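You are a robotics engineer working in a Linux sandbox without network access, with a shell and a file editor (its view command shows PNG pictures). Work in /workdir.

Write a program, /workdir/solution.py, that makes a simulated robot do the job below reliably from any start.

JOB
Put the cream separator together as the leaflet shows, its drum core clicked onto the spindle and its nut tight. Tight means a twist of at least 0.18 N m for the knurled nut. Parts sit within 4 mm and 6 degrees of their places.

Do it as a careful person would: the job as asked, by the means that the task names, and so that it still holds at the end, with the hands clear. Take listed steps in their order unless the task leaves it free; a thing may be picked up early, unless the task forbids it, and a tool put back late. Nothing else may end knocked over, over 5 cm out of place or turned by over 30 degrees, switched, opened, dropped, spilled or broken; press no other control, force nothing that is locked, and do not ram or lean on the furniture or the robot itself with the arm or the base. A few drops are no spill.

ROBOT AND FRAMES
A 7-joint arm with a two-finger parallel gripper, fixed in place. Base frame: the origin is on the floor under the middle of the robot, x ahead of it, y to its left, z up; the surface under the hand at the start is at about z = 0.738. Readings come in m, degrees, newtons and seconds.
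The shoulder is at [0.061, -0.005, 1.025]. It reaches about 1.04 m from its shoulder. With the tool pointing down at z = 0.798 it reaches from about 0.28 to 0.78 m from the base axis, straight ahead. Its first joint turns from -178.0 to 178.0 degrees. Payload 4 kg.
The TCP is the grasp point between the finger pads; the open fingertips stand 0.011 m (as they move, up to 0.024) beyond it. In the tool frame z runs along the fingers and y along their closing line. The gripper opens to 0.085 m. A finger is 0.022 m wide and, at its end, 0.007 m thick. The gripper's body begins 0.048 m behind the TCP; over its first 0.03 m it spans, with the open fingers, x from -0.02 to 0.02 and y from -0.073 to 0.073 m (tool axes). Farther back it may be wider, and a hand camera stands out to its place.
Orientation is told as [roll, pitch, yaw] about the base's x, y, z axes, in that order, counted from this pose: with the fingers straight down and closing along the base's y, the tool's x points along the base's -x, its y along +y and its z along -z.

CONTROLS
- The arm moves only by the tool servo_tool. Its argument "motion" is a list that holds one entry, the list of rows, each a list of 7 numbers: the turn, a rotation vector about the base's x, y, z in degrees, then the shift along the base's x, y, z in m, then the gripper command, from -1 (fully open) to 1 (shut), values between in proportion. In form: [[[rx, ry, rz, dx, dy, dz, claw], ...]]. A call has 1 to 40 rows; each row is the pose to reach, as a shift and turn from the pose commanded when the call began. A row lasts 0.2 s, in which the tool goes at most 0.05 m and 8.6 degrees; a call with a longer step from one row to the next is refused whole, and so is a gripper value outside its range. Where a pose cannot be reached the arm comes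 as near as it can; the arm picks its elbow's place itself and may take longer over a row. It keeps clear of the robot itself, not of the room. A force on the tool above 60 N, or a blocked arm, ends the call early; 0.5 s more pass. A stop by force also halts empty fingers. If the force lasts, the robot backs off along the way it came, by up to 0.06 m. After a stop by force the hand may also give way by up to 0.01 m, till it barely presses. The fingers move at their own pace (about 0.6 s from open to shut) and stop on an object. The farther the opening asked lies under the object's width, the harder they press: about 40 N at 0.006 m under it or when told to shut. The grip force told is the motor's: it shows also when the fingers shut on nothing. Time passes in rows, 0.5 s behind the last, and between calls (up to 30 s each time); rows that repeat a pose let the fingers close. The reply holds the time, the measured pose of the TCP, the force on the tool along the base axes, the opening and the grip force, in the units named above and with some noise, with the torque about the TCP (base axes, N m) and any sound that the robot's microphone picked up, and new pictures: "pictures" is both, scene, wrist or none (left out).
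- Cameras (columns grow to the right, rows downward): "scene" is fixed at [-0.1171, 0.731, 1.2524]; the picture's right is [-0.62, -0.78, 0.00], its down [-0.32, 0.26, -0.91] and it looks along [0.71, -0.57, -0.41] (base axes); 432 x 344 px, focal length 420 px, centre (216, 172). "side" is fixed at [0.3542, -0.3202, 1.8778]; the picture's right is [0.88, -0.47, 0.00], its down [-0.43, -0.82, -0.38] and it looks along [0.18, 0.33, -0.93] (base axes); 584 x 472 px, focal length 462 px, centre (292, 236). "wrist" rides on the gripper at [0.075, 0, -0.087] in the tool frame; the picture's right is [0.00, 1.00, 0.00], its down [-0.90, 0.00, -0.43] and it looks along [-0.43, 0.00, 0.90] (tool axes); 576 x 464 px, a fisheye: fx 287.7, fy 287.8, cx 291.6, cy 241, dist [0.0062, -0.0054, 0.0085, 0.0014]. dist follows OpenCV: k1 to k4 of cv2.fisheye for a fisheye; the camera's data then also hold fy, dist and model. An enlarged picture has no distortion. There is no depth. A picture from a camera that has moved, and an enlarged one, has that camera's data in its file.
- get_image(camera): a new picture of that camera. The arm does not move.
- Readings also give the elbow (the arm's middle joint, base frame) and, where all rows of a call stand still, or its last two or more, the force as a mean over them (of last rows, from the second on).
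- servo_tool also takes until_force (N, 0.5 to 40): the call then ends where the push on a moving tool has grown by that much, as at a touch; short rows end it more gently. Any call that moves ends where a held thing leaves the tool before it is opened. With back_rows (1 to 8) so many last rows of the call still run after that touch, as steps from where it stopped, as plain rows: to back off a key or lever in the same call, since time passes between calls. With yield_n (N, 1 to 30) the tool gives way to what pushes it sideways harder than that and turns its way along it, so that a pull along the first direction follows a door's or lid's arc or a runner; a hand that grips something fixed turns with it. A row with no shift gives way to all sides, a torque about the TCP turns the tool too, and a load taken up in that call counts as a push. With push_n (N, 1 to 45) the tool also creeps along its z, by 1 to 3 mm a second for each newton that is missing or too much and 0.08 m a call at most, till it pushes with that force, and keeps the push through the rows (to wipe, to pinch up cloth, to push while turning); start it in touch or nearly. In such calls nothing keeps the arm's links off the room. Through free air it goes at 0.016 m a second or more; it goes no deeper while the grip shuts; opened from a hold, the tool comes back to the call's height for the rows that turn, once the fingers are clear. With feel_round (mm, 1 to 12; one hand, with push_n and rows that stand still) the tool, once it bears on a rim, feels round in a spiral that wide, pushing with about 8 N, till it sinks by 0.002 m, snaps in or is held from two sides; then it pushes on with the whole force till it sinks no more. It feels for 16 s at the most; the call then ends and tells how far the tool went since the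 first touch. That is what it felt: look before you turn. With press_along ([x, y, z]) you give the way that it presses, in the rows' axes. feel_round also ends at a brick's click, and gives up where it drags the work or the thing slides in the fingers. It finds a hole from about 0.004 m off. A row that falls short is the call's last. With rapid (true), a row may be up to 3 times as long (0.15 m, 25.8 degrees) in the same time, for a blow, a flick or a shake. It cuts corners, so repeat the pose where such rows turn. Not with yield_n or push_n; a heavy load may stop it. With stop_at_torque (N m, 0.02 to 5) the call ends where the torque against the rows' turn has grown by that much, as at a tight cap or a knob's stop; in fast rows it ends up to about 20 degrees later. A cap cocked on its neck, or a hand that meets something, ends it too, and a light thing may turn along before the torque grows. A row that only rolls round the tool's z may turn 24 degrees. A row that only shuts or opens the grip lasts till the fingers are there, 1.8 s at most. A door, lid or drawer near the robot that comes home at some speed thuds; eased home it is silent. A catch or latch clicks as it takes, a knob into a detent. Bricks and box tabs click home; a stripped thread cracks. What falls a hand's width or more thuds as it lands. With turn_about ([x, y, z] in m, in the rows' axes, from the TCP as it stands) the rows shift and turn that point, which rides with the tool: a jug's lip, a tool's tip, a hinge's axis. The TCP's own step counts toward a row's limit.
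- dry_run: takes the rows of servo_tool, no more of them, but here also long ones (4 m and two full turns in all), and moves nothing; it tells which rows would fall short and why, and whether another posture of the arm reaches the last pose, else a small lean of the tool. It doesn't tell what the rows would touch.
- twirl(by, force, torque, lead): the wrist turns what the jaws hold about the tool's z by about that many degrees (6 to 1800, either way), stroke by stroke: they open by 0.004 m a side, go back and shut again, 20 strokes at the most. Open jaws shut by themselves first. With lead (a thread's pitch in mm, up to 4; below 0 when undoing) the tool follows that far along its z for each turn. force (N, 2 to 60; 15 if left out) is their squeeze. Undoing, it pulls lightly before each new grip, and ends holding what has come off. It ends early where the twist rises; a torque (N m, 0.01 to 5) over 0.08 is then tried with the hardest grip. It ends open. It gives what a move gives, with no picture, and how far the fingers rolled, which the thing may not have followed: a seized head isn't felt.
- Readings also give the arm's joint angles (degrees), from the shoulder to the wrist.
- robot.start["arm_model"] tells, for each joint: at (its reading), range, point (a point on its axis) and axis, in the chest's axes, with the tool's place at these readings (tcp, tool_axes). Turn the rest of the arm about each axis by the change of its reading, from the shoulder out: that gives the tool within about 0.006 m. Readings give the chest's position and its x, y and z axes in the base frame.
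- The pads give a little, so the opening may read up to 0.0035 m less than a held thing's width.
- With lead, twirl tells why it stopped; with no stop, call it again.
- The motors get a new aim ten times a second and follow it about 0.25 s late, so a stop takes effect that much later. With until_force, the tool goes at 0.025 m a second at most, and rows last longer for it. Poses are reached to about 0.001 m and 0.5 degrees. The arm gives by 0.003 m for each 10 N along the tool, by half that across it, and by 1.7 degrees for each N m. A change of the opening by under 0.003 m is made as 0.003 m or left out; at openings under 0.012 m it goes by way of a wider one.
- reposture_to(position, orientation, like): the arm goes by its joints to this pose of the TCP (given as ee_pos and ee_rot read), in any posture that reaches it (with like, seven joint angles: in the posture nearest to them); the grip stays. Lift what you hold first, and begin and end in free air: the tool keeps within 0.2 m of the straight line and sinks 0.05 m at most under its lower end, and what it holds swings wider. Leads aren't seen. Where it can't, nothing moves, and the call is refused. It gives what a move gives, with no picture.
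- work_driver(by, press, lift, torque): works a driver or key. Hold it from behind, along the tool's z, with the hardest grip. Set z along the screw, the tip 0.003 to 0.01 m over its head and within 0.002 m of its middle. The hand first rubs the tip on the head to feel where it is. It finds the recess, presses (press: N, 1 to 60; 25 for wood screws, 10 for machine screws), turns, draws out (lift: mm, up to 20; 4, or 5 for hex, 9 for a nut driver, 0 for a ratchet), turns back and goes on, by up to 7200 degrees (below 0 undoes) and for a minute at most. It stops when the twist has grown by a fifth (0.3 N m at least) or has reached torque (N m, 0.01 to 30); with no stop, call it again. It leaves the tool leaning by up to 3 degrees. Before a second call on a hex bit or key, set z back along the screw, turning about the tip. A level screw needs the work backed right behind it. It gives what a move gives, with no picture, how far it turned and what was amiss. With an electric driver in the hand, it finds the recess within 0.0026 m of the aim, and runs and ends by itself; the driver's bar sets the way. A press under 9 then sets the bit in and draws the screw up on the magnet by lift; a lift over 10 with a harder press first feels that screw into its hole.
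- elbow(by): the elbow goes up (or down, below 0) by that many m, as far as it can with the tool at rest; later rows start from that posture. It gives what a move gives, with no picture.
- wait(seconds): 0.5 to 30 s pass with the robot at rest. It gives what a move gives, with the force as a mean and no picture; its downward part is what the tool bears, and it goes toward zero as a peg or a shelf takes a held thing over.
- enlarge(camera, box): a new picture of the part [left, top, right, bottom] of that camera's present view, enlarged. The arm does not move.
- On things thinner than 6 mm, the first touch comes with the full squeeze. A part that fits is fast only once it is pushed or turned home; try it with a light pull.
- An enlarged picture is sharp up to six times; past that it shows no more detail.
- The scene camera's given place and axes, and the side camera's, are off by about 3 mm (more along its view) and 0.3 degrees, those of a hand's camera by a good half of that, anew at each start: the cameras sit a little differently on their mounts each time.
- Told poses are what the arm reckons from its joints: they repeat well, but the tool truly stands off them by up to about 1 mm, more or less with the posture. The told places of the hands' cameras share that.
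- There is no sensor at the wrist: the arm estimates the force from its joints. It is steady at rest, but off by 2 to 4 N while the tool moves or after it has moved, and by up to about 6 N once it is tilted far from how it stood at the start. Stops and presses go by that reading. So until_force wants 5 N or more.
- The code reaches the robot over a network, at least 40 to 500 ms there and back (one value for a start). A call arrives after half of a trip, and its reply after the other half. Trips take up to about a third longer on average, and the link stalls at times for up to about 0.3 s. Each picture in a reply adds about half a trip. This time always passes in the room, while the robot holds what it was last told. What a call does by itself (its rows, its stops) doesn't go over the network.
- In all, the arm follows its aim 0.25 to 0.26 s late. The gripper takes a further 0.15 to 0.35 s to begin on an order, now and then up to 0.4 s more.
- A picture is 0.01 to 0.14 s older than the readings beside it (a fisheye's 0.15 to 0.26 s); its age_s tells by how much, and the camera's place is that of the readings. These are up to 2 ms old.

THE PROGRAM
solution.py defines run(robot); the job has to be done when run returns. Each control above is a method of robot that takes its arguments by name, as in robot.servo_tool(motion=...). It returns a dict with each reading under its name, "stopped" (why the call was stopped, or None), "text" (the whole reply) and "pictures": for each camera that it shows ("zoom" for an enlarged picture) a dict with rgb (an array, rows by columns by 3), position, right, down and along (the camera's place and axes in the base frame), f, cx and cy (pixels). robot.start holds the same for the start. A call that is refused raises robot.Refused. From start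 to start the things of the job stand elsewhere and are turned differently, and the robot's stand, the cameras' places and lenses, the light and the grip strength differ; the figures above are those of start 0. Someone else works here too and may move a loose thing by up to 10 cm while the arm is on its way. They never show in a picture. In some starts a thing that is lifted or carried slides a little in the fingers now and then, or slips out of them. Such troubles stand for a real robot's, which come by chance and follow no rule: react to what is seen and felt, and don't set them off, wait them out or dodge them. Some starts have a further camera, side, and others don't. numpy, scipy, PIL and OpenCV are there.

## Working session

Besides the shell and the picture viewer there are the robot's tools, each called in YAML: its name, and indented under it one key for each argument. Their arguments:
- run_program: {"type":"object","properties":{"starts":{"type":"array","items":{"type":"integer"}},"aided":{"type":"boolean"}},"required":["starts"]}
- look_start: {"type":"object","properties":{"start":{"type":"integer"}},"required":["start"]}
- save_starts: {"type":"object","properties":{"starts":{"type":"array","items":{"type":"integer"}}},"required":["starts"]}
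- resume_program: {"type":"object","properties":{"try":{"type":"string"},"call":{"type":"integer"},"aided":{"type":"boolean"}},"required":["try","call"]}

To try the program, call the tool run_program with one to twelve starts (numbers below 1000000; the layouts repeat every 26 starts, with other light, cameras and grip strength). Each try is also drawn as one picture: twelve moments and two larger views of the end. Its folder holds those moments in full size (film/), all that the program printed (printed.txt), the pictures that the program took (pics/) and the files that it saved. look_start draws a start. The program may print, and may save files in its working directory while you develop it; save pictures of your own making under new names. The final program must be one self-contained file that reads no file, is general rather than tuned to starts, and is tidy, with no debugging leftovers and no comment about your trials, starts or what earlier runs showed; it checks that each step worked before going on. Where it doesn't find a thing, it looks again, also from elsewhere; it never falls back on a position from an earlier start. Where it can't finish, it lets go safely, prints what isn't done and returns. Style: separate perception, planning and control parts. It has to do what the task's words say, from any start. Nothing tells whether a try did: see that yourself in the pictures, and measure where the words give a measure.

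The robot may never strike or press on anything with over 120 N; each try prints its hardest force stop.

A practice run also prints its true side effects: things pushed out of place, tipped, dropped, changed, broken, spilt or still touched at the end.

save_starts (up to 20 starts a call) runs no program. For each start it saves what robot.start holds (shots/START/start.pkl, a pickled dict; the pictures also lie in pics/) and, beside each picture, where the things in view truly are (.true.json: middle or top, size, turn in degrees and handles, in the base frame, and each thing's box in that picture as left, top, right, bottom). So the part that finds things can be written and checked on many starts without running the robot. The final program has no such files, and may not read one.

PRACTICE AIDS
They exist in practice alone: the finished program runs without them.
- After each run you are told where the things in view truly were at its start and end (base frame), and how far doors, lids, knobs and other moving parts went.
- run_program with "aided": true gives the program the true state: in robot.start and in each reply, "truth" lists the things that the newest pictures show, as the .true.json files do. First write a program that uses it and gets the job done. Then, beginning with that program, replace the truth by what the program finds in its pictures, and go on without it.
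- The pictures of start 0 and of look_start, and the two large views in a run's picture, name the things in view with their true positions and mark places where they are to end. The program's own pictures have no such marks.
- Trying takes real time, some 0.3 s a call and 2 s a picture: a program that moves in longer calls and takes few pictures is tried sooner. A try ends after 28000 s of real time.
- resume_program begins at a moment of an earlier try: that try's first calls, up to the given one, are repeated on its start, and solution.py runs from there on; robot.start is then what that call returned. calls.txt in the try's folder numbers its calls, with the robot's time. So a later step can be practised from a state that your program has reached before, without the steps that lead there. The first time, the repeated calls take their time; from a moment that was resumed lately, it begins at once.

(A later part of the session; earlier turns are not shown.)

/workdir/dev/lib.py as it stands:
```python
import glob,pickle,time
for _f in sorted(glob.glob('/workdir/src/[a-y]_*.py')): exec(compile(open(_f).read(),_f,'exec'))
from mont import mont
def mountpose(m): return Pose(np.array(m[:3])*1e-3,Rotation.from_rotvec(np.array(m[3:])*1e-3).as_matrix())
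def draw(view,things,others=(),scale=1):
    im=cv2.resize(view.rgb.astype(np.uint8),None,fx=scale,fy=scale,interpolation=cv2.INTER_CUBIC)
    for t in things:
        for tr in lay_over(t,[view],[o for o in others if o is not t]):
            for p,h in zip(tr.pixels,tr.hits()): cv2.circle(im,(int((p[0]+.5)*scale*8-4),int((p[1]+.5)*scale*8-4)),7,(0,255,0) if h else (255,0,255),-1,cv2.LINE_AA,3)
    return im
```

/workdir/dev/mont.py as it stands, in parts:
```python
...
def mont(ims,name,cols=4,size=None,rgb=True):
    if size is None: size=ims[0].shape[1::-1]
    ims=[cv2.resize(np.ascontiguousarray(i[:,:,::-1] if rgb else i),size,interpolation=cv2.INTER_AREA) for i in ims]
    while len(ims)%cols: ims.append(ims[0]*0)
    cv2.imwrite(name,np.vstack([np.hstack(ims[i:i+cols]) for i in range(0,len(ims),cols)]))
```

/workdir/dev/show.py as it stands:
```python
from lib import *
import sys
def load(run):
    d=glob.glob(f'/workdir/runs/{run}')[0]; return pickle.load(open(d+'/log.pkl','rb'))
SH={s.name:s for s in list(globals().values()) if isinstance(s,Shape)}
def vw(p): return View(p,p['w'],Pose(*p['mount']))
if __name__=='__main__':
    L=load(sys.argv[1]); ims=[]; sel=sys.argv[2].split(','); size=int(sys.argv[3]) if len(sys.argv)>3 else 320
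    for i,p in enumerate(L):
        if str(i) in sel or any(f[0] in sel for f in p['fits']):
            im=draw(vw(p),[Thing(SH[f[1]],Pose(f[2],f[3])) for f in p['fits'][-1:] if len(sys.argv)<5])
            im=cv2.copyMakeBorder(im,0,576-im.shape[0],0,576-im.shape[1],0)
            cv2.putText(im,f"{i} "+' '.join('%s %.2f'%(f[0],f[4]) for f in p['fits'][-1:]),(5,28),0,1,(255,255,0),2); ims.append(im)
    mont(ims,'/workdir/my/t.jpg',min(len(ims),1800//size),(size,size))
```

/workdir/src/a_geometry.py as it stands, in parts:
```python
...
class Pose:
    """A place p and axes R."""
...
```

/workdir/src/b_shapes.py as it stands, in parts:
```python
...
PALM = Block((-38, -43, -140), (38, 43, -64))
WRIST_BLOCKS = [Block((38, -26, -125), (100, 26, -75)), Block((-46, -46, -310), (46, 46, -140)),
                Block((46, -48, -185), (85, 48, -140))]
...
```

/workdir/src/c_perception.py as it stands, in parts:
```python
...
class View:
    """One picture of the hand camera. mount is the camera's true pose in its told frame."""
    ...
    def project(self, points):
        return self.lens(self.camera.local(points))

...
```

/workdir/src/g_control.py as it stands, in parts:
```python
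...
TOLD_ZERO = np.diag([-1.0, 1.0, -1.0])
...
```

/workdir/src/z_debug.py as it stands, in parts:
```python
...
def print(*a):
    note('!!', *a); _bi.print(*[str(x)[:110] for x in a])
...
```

```bash
cd /workdir && cat > n.sh <<'E'
#!/bin/bash
# usage: n.sh 025 8  -> notes without elbow noise
grep -v 'can: row 1$\|^chest\|^joints allow\|t elbow' /workdir/runs/$1_start$2/notes.txt
E
chmod +x n.sh; for s in 8 25 12 44 26 27 28 29; do echo "-- $s"; ./n.sh 025 $s | grep -A1 SHORT | grep -v '^--' | sed 's/, approached as far as the arm can: row [0-9]* //' | cut -c1-105 | head -18; done; grep -h 't elbow' runs/025*/notes.txt | awk '{print int($3)}' | sort -n | uniq -c | tr '\n' ' '
```

```text
-- 8
-- 25
  SHORT [-31.4 -18.5 -53.7 142.0 -55.7 25.4 56.0] (row 2: the arm would meet the robot's body; short by 0
    t 17.90 n 16  p [312.8 206.1 962.6] err [-73.6 -206.3 10.2] F [-1.2 -0.2 -1.0] w 85.3  
  SHORT [18.0 -12.1 -15.5 144.9 -22.3 13.1 23.9] (row 9: joint 4 at its end (1 is at the shoulder); short
    t 28.60 n 10  p [311.2 193.5 965.8] err [4.3 -3.4 2.5] F [0.0 -0.3 -1.2] w 85.3  
  SHORT [-50.2 -11.4 -74.4 113.7 -25.1 42.3 26.6] (row 7: the arm would meet the robot's body; short by 0
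    t 741.40 n 13  p [389.8 262.1 1057.0] err [-64.4 -51.9 0.1] F [-0.5 -0.4 -0.5] w 85.3  
  SHORT [-51.5 -11.6 -75.4 113.3 -25.2 43.0 26.4] (row 7: the arm would meet the robot's body; short by 0
    t 800.10 n 13  p [390.2 262.9 1057.2] err [-64.0 -51.1 0.3] F [0.5 -0.5 -1.5] w 85.3  
  SHORT [-49.8 -12.6 -72.8 114.4 -27.3 42.6 28.8] (row 7: the arm would meet the robot's body; short by 0
    t 857.10 n 13  p [387.6 260.7 1055.3] err [-66.6 -53.3 -1.6] F [0.6 -1.1 -2.3] w 85.3  
  SHORT [-51.1 -11.9 -74.4 113.8 -26.5 42.8 27.8] (row 7: the arm would meet the robot's body; short by 0
    t 915.10 n 13  p [390.0 262.0 1056.8] err [-64.2 -52.0 -0.1] F [0.4 -0.3 -0.8] w 85.3  
  SHORT [-50.8 -11.4 -74.8 113.5 -25.2 42.7 26.5] (row 7: the arm would meet the robot's body; short by 0
    t 974.20 n 13  p [390.1 262.6 1057.1] err [-64.1 -51.4 0.2] F [-1.5 0.8 -1.4] w 85.3  
  SHORT [30.0 -10.0 -6.5 145.0 -11.3 10.1 11.9] (row 21: joint 4 at its end (1 is at the shoulder); short
    t 1025.80 n 22  p [315.3 201.9 962.7] err [7.1 4.2 0.1] F [1.3 -0.7 -0.6] w 85.3  
  SHORT [-45.6 -7.4 -64.4 138.6 -38.7 12.8 37.4] (row 4: the arm would meet the robot's body; short by 0.
    t 1117.60 n 27  p [388.1 156.7 962.7] err [7.5 -196.2 -163.4] F [-0.7 -0.7 -1.0] w 85.3  
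-- 12
-- 44
  SHORT [15.2 -11.6 -16.7 145.2 -28.0 12.5 30.3] (row 9: joint 4 at its end (1 is at the shoulder); short
    t 15.20 n 10  p [314.6 191.6 963.8] err [4.6 -3.7 2.2] F [2.4 0.0 1.5] w 85.0  
  SHORT [12.7 85.5 -41.6 2.5 30.4 106.2 122.5] (row 6: joint 4 at its end (1 is at the shoulder); short b
    t 805.70 n 8  p [688.5 205.1 785.8] err [-2.7 -2.5 9.8] F [1.1 -1.8 0.4] w 9.0  
  SHORT [-43.9 -12.3 -67.4 135.7 -49.4 23.7 53.4] (row 3: the arm would meet the robot's body; short by 0
    t 1144.40 n 13  p [347.8 225.2 971.1] err [-109.6 -85.2 -86.2] F [1.8 -1.3 0.2] w 85.0  
  SHORT [-42.4 -11.8 -66.8 135.8 -47.3 22.9 51.0] (row 3: the arm would meet the robot's body; short by 0
    t 1205.70 n 13  p [347.1 224.1 970.6] err [-110.3 -86.3 -86.7] F [1.8 -1.6 0.4] w 85.0  
  SHORT [-78.6 -45.7 -86.4 87.2 -26.9 65.6 -34.7] (row 22: the arm would meet the robot's body; short by 
    t 1363.60 n 27  p [458.5 299.7 1078.8] err [74.3 -50.3 -47.8] F [1.9 0.1 1.1] w 85.0  
  SHORT [-91.4 -19.1 -175.2 109.6 40.5 42.6 -88.8] (row 12: the arm would meet the robot's body; short by
    t 1369.40 n 25  p [219.3 446.1 962.6] err [-90.9 250.7 -0.4] F [2.9 -0.8 0.8] w 85.0  
  SHORT [-113.3 11.4 -149.2 145.2 23.1 10.1 -18.5] (row 25: joint 4 at its end (1 is at the shoulder); sh
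    t 1376.20 n 26  p [313.6 197.1 963.1] err [3.4 1.7 0.1] F [2.1 -1.8 1.0] w 85.0  
-- 26
-- 27
-- 28
-- 29
     52 0     338 1     116 2      37 3       5 4       9 5      11 6       2 7       3 8       1 9       4 10       1 11       1 12       2 13       1 14 
```

```bash
cd /workdir && ./n.sh 025 28 | grep -B3 'fingers met' | cut -c1-170 | head -15;  ./n.sh 025 28 | grep -v '^    t\|joints\|seen\|stock' | awk '/plan orange float/{n++} n>=6' | cut -c1-140 | head -60
```

```text
  seen 59 [-0.9 -1.4 0.0] 0.00 m 0.95
    t 649.00 n 6  p [419.3 280.0 808.1] err [2.0 0.8 4.9] F [-1.3 -0.6 10.5] w 24.8  
    t 650.40 n 7 feel p [420.3 280.5 806.9] err [3.0 1.3 23.1] F [-0.4 1.6 0.8] w 24.8 stopped in row 3: the force on the tool changed by as much as was asked; th 
!! Setback: the fingers met something on their way to the orange float.
--
  seen 74 [-0.7 -1.5 0.0] 0.00 m 0.97
    t 738.10 n 6  p [419.5 279.8 808.1] err [2.1 0.4 4.9] F [0.0 -1.5 11.0] w 25.2  
    t 739.60 n 7 feel p [420.8 280.7 807.7] err [3.4 1.3 23.9] F [0.3 1.5 1.0] w 25.2 stopped in row 3: the force on the tool changed by as much as was asked; th 
!! Setback: the fingers met something on their way to the orange float.
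--
  seen 89 [-0.4 -1.2 0.0] 0.00 m 0.97
    t 828.00 n 6  p [419.9 279.2 808.3] err [2.6 0.0 5.1] F [-1.5 -2.5 9.4] w 24.8  
    t 829.50 n 7 feel p [420.5 279.7 807.8] err [3.2 0.5 24.0] F [-1.8 1.2 1.7] w 24.8 stopped in row 3: the force on the tool changed by as much as was asked; th 
!! Setback: the fingers met something on their way to the orange float.
--
plan orange float n 10 r0.45 tw127 lean0 -> r0.54 tw5 lean0 aside [-19.4 4.7 0.0] cost 2.35 cpu 0.26
  held 120 [0.1 -0.1 0.2] [-0.2 0.5 0.0] m 0.93
  insp orange float 121 [0.9 0.6 0.2] tilt 0.14 yaw 0.00 m 0.97 cpu 0.11
plan milk hopper n 11 r0.61 tw-28 lean14 -> r0.53 tw-1 lean14 aside [0.0 0.0 0.0] cost 0.55 cpu 0.31
  held 124 [-3.4 0.1 0.5] [-0.2 0.8 0.0] m 0.88
  insp milk hopper 125 [0.2 -0.2 -0.3] tilt 0.49 yaw 0.00 m 0.94 cpu 0.15
  tube 127 -3.39 m 0.34
  tube 128 -4.72 m 0.24
!! The cream spout has shifted, and is fitted anew.
  insp milk hopper 129 [0.1 -0.3 -0.1] tilt 0.25 yaw -0.00 m 0.96 cpu 0.15
stopover milk hopper tilt 0.25 r0.54 tw-4 lean14 -> r0.51 tw-4 lean14 [315.0 441.7 784.4] tilt 0.00 w 3.00 cost 0.47 cpu 0.44
  held 132 [-5.0 -0.3 0.9] [0.1 0.4 -0.0] m 0.84
  insp orange float 133 [-3.7 2.6 -0.9] tilt 0.28 yaw -0.00 m 0.97 cpu 0.14
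stopover orange float tilt 0.28 r0.54 tw5 lean0 -> r0.66 tw-55 lean0 [711.9 103.2 758.2] tilt 0.00 w 14.00 cost 0.22 cpu 0.76
  held 136 [0.0 -0.1 -1.1] [-0.2 0.2 0.0] m 0.95
  insp float chamber 137 [-1.1 -0.4 0.4] tilt 0.49 yaw -0.00 m 0.68 cpu 1.09
stopover float chamber tilt 0.49 r0.54 tw5 lean0 -> r0.41 tw5 lean0 [465.0 64.1 781.3] tilt 0.00 w 76.00 cost 0.00 cpu 0.57
  held 140 [-0.0 -0.2 -1.0] [0.2 0.7 -0.0] m 0.98
  insp cream spout 141 [-1.0 0.4 0.1] tilt 0.42 yaw 11.13 m 0.85 cpu 0.41
  tube 143 0.25 m 0.52
plan cream spout n 8 r0.51 tw-23 lean0 -> r0.50 tw-34 lean0 aside [0.0 0.0 0.0] cost 2.01 cpu 0.73
  held 145 [0.1 1.0 0.2] [-0.7 -0.2 0.1] m 0.81
  insp cream spout 146 [-0.2 0.5 -0.1] tilt 0.65 yaw -0.03 m 0.86 cpu 0.39
plan float chamber n 9 r0.41 tw5 lean0 -> r0.54 tw5 lean0 aside [0.0 0.0 0.0] cost 0.00 cpu 0.31
  held 149 [-0.7 0.1 -0.1] [-0.0 0.1 0.0] m 0.96
  insp float chamber 150 [1.0 0.9 -0.1] tilt 0.30 yaw -0.00 m 0.92 cpu 0.16
plan orange float n 10 r0.66 tw-55 lean0 -> r0.54 tw5 lean0 aside [0.0 0.0 0.0] cost 0.22 cpu 0.22
  held 153 [-0.2 -0.1 -0.1] [-0.0 0.6 -0.0] m 0.93
  insp orange float 154 [0.4 0.2 -0.1] tilt 0.20 yaw -0.00 m 0.96 cpu 0.11
plan milk hopper n 11 r0.50 tw-1 lean14 -> r0.53 tw-1 lean14 aside [0.0 0.0 0.0] cost 0.47 cpu 0.30
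  held 157 [-2.7 0.2 -0.4] [-0.2 0.7 -0.0] m 0.90
  insp milk hopper 158 [0.5 1.3 -0.5] tilt 0.42 yaw 0.00 m 0.94 cpu 0.15
  tube 160 0.32 m 0.54
  tube 161 -0.17 m 0.44
  peer 162 [-2.5 0.5 0.0]
  insp milk hopper 163 [0.8 1.3 -0.6] tilt 0.54 yaw 0.00 m 0.91 cpu 0.16
plan red stopper n 12 r0.61 tw27 lean0 -> r0.54 tw5 lean0 aside [0.0 0.0 0.0] cost 0.05 cpu 0.08
  held 166 [-0.8 -0.0 0.6] [-0.6 0.0 0.2] m 0.95
  insp red stopper 167 [1.2 1.2 7.1] tilt 0.26 yaw 0.02 m 0.97 cpu 0.65
  insp red stopper 169 [0.9 1.9 -8.0] tilt 0.32 yaw 0.33 m 0.94 cpu 0.69
  tube 171 0.44 m 0.58
  tube 172 -0.19 m 0.50
  insp milk hopper 173 [0.8 1.2 -0.1] tilt 0.34 yaw -0.00 m 0.82 cpu 0.12
!! The cream separator is put together.
end cpu 81.55 pictures 175
```

```bash
cd /workdir && ./n.sh 025 8 | grep -B6 'fingers met' | cut -c1-170 ;  ./n.sh 025 8 | grep 'stopper\|!!' | grep -v 'insp\|stock' | cut -c1-150 | uniq | head -14; ./n.sh 025 29 | grep -m3 'stock\|cream' | cut -c1-250
```

```text
plan red stopper n 12 None cpu 0.16
stopover red stopper tilt 0.00 r0.57 tw26 lean0 -> r0.54 tw26 lean0 [536.7 -242.9 783.2] tilt 0.00 w 32.00 cost 5.11 cpu 0.55
    t 532.10 n 11  p [576.0 -141.4 875.8] err [-0.0 0.2 -0.2] F [0.6 3.4 1.7] w 46.3  
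  seen 47 [0.1 0.2 0.0] -3.35 m 0.96
    t 535.40 n 8  p [619.3 -128.2 861.8] err [0.3 -0.4 -0.2] F [1.6 1.4 0.0] w 46.3  
    t 537.70 n 9 feel p [619.1 -127.8 850.5] err [0.1 0.0 14.7] F [1.4 1.8 0.8] w 46.3 stopped in row 7: the force on the tool changed by as much as was asked; th 
!! Setback: the fingers met something on their way to the red stopper.
--
plan red stopper n 12 None cpu 0.14
stopover red stopper tilt 0.00 r0.57 tw-149 lean20 -> r0.54 tw30 lean20 [536.7 -242.9 783.2] tilt 0.00 w 32.00 cost 8.11 cpu 0.61
    t 935.30 n 37  p [571.6 -143.3 878.1] err [0.1 -0.3 -0.3] F [-0.7 0.8 -1.1] w 46.3  
  seen 98 [0.5 0.2 0.0] -8.03 m 0.91
    t 938.60 n 8  p [613.9 -128.6 864.9] err [-0.9 -0.0 0.5] F [-0.7 -0.9 1.3] w 46.3  
    t 941.40 n 9 feel p [614.2 -128.9 845.7] err [-0.6 -0.3 7.6] F [-0.7 -0.1 2.2] w 46.3 stopped in row 9: the force on the tool changed by as much as was asked; th 
!! Setback: the fingers met something on their way to the red stopper.
--
plan red stopper n 12 None cpu 0.13
stopover red stopper tilt 0.00 r0.57 tw-149 lean20 -> r0.54 tw31 lean20 [536.7 -242.9 783.2] tilt 0.00 w 32.00 cost 8.10 cpu 0.57
    t 1592.60 n 37  p [571.3 -144.1 878.3] err [-0.5 -0.5 -0.1] F [0.4 -0.6 -0.6] w 46.1  
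  seen 210 [0.3 0.5 0.0] -8.28 m 0.89
    t 1595.90 n 8  p [614.8 -128.6 864.3] err [-0.0 0.0 -0.1] F [-0.9 -2.4 0.2] w 46.1  
    t 1598.60 n 9 feel p [614.5 -129.5 846.1] err [-0.3 -0.9 8.0] F [-1.2 0.0 0.0] w 46.1 stopped in row 9: the force on the tool changed by as much as was asked; th 
!! Setback: the fingers met something on their way to the red stopper.
plan red stopper n 12 None cpu 0.16
stopover red stopper tilt 0.00 r0.57 tw26 lean0 -> r0.54 tw26 lean0 [536.7 -242.9 783.2] tilt 0.00 w 32.00 cost 5.11 cpu 0.55
!! Setback: the fingers met something on their way to the red stopper.
plan red stopper n 12 None cpu 0.13
stopover red stopper tilt 0.00 None cpu 1.78
plan red stopper n 12 None cpu 0.14
stopover red stopper tilt 0.00 None cpu 2.26
plan red stopper n 12 None cpu 0.14
stopover red stopper tilt 0.00 None cpu 2.32
!! Setback: there is no way to take the red stopper.
plan red stopper n 12 None cpu 0.14
stopover red stopper tilt 0.00 r0.57 tw-149 lean20 -> r0.54 tw30 lean20 [536.7 -242.9 783.2] tilt 0.00 w 32.00 cost 8.11 cpu 0.61
!! Setback: the fingers met something on their way to the red stopper.
!! The orange float has shifted, and is fitted anew.
stock 11 hopper 498,424 0.61 spout 417,217 0.57 spout 947,-283 0.55 chamber 607,278 0.55 float 553,125 0.71 hood 479,-21 0.58 stand 733,-133 0.75 disc 692,-180 0.55 disc 737,-271 0.52 disc 690,-36 0.51 nut 845,-101 0.67 core 803,32 0.54 stopper 576,-
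plan cream spout n 8 None cpu 0.26
stopover cream spout tilt 0.00 None cpu 2.83
```

```bash
cd /workdir && ./n.sh 025 28 | grep -A7 'held 124\|held 157' | cut -c1-150; grep -n ' 649.0\| 650.4' runs/025_start28/calls.txt; grep -n ' 537.7\| 535.4' runs/025_start8/calls.txt; ls runs/025_start28/film | head -30; cat my/probe2.py | head -40
```

```text
  held 124 [-3.4 0.1 0.5] [-0.2 0.8 0.0] m 0.88
    t 1063.20 n 6  p [562.8 176.2 1052.7] err [0.0 0.1 -0.2] F [-1.4 0.7 -1.0] w 4.3  
    t 1066.00 n 10 feel p [562.8 175.7 1024.2] err [0.0 -0.4 1.3] F [-0.3 0.3 3.9] w 4.3  
    t 1067.00 n 1  p [562.9 175.7 1024.3] err [0.1 -0.4 0.1] F [-0.4 0.7 2.9] w 4.3  
    t 1068.40 n 1  p [562.8 175.7 1024.3] err [0.0 -0.4 0.1] F [-0.5 0.7 2.1] w 16.8  
    t 1070.80 n 8  p [566.3 163.9 1074.0] err [-0.4 -0.1 -0.2] F [-1.6 3.0 -0.6] w 16.8  
    t 1075.80 n 13  p [441.3 290.5 1137.0] err [-0.4 0.5 -0.2] F [-1.0 -0.1 -0.9] w 85.3  
    t 1082.10 n 19  p [513.1 155.7 1136.6] err [-0.3 0.4 -0.6] F [-2.5 2.2 0.8] w 85.3  
--
  held 157 [-2.7 0.2 -0.4] [-0.2 0.7 -0.0] m 0.90
    t 1392.30 n 6  p [562.1 176.3 1052.1] err [0.1 0.2 0.1] F [0.0 3.2 0.1] w 4.8  
    t 1395.20 n 10 feel p [562.0 176.3 1024.0] err [0.0 0.2 1.9] F [0.3 1.2 3.3] w 4.8  
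    t 1396.20 n 1  p [562.0 176.5 1024.1] err [0.0 0.4 0.1] F [0.4 1.9 1.4] w 4.8  
    t 1397.60 n 1  p [561.9 176.5 1024.1] err [-0.1 0.4 0.1] F [0.2 1.7 0.6] w 16.8  
    t 1400.00 n 8  p [565.7 164.2 1074.2] err [-0.2 0.2 0.2] F [-0.4 1.2 -1.1] w 16.8  
    t 1405.10 n 13  p [441.8 289.8 1137.2] err [0.1 -0.2 0.0] F [-1.6 -0.1 -1.7] w 85.3  
    t 1411.50 n 19  p [513.6 156.0 1137.3] err [0.2 0.7 0.1] F [-1.9 2.6 0.6] w 85.3  
244:244 649.0 s servo_tool
245:245 650.4 s servo_tool
188:188 535.4 s servo_tool
189:189 537.7 s servo_tool
00_0s.png
01_44s.png
02_84s.png
03_156s.png
04_224s.png
05_321s.png
06_515s.png
07_709s.png
08_929s.png
09_1148s.png
10_1347s.png
11_1543s.png

def run(robot):
    job = Job(robot); arm, eye = job.arm, job.eye
    eye.mount = Pose([-0.0019203813789254926, -0.0011475730009078006, -0.001867806663987153], np.array([[0.9999982230951906, -0.0014246627236494485, -0.0012345616976273718], [0.0014248747597199118, 0.9999989702641512, 0.0001708875549391183], [0.0012343169692254766, -0.00017264634709046627, 0.9999992233271275]]))
    eye.lens = eye.wide().lens
    fl = Thing(FLOAT, Pose([0.5195, 0.333, 0.749 + 0.178]))
    top = fl.pose(0.026 * Z)
    for d, tw, sl in ((0.23, 50, 0), (0.23, 50, 8), (0.23, 50, -8), (0.23, -40, 8), (0.23, -40, -8)):
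        arm.move(viewpoint(top, d, bearing(top) + tw, 25, sl), rest=1)
        v = eye.close(top[None]); mark(v, fl)
    _pk.dump(LOG, open('log.pkl', 'wb'))
    raise SystemExit
Eye.__init__ = lambda s, arm: s.__dict__.update(arm=arm, mount=Pose())
```

```bash
cd /workdir && grep -n ' 1063.2\| 1066.0\| 1068.4' runs/025_start28/calls.txt; cat > solution.py <<'E'
import numpy as np, pickle
def run(robot):
    s = robot.start
    print(s['ee_pos'], s['ee_rot'], s['contact_force'], s['ft_torque'])
    out = []
    for cam in ('scene', 'side'):
        try: p = robot.get_image(camera=cam)['pictures'][cam]
        except Exception as e: continue
        d = np.array(s['ee_pos']) + [0, 0, .06] - p['position']
        z = d @ p['along']; u, v = p['cx'] + p['f'] * (d @ p['right']) / z, p['cy'] + p['f'] * (d @ p['down']) / z
        h = p['f'] * .15 / z
        out.append(robot.enlarge(camera=cam, box=[int(u - h), int(v - h), int(u + h), int(v + h)])['pictures']['zoom'])
    out.append(robot.get_image(camera='wrist')['pictures']['wrist'])
    pickle.dump((dict(s), out), open('probe.pkl', 'wb'))
E
```

```text
429:429 1063.2 s servo_tool
430:430 1066.0 s servo_tool
432:432 1068.4 s servo_tool
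```

resume_program:
  try: "025_start28"
  call: 244

```text
start 28: the program ran to its end; ended at 651 s after 5 calls; force stops 0; side effects: sep cream is still touched; picture: runs/026_start28/film.png
truly, at the start (base frame, m): cone disc middle [0.391, 0.154, 0.76], turned 42.0 degrees; cone disc middle [0.488, -0.02, 0.76], turned 12.0 degrees; cone disc middle [0.563, -0.087, 0.76], turned 31.0 degrees; drum hood middle [0.546, 0.084, 0.78], turned -64.0 degrees; milk spout middle [0.248, 0.378, 0.761], turned 126.0 degrees; cream spout middle [0.746, 0.012, 0.761], turned -64.0 degrees; float chamber middle [0.46, 0.46, 0.781], turned -57.0 degrees; orange float middle [0.417, 0.279, 0.758], turned -70.0 degrees; milk hopper middle [0.342, 0.588, 0.784], turned -55.0 degrees; red stopper middle [0.65, -0.14, 0.794], turned 102.0 degrees; drum core middle [0.659, 0.171, 0.792], turned 71.0 degrees; knurled nut middle [0.704, -0.189, 0.751], turned 24.0 degrees
truly, at the end (base frame, m): milk spout middle [0.516, 0.28, 0.85], turned 123.0 degrees; cream spout middle [0.551, 0.227, 0.876], turned -57.0 degrees; float chamber middle [0.534, 0.252, 0.922], turned 141.0 degrees; orange float middle [0.417, 0.279, 0.758], turned -70.0 degrees; milk hopper middle [0.342, 0.588, 0.784], turned -55.0 degrees; red stopper middle [0.65, -0.14, 0.794], turned 102.0 degrees; separator leaflet middle [0.581, 0.606, 0.878], turned -57.0 degrees; wiring chart middle [0.823, 0.251, 0.867], turned 123.0 degrees
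[0.4194, 0.2801, 0.8081] [0.6, -1.1, -15.1] [-1.3, -0.6, 10.5] [-0.3, -1.0, -0.14]
```

resume_program:
  try: "025_start8"
  call: 189

```text
start 8: the program ran to its end; ended at 540 s after 5 calls; force stops 0; side effects: none; picture: runs/027_start8/film.png
truly, at the start (base frame, m): cone disc middle [0.549, -0.187, 0.749], turned -171.0 degrees; cone disc middle [0.54, -0.311, 0.749], turned 91.0 degrees; cone disc middle [0.593, -0.403, 0.749], turned 7.0 degrees; drum hood middle [0.53, -0.095, 0.769], turned -81.0 degrees; milk spout middle [0.484, 0.159, 0.75], turned 103.0 degrees; cream spout middle [0.769, -0.442, 0.75], turned 11.0 degrees; float chamber middle [0.668, 0.099, 0.77], turned -94.0 degrees; orange float middle [0.495, -0.003, 0.747], turned 110.0 degrees; milk hopper middle [0.638, 0.304, 0.773], turned -81.0 degrees; red stopper middle [0.619, -0.128, 0.783], turned 100.0 degrees; drum core middle [0.759, -0.158, 0.781], turned -33.0 degrees; knurled nut middle [0.566, -0.579, 0.74], turned 57.0 degrees
truly, at the end (base frame, m): drum hood middle [0.68, -0.062, 0.855], turned -131.0 degrees; milk spout middle [0.484, 0.159, 0.75], turned 103.0 degrees; cream spout middle [0.769, -0.442, 0.75], turned 11.0 degrees; float chamber middle [0.668, 0.099, 0.77], turned -94.0 degrees; orange float middle [0.495, -0.003, 0.747], turned 110.0 degrees; milk hopper middle [0.638, 0.304, 0.773], turned -81.0 degrees; red stopper middle [0.619, -0.128, 0.783], turned 100.0 degrees; drum core middle [0.68, -0.062, 0.859], turned -172.0 degrees; knurled nut middle [0.68, -0.062, 0.895], turned 126.0 degrees; wiring chart middle [0.944, -0.181, 0.856], turned 99.0 degrees
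[0.6191, -0.1278, 0.8505] [-0.2, 0.1, -170.4] [1.4, 1.8, 0.8] [-0.14, 0.23, -0.17]
```

```bash
cd /workdir/dev && cat > _t.py <<'E'
from show import *
ims=[]
for r in ('026_start28','027_start8'):
    s,P=pickle.load(open(f'/workdir/runs/{r}/probe.pkl','rb'))
    hand=Pose(s['ee_pos'],Rotation.from_euler('xyz',s['ee_rot'],degrees=True).as_matrix()@TOLD_ZERO)
    for p in P:
        v=View(p,.02,Pose()); im=p['rgb'].astype(np.uint8).copy()
        im=(255*(im/255.)**.6).astype(np.uint8)
        if p.get('model')!='fisheye':
            for b in (PALM,*WRIST_BLOCKS):
                for a,c in itertools.combinations(b.corners,2):
                    if np.sum(a!=c)==1: cv2.line(im,*[tuple(v.project(hand(q)).astype(int).tolist()) for q in (a,c)],(0,255,0),1)
        ims.append(im)
mont(ims,'/workdir/my/t.jpg',3,(600,600))
E
python3 _t.py
```

```text
(no output)
```

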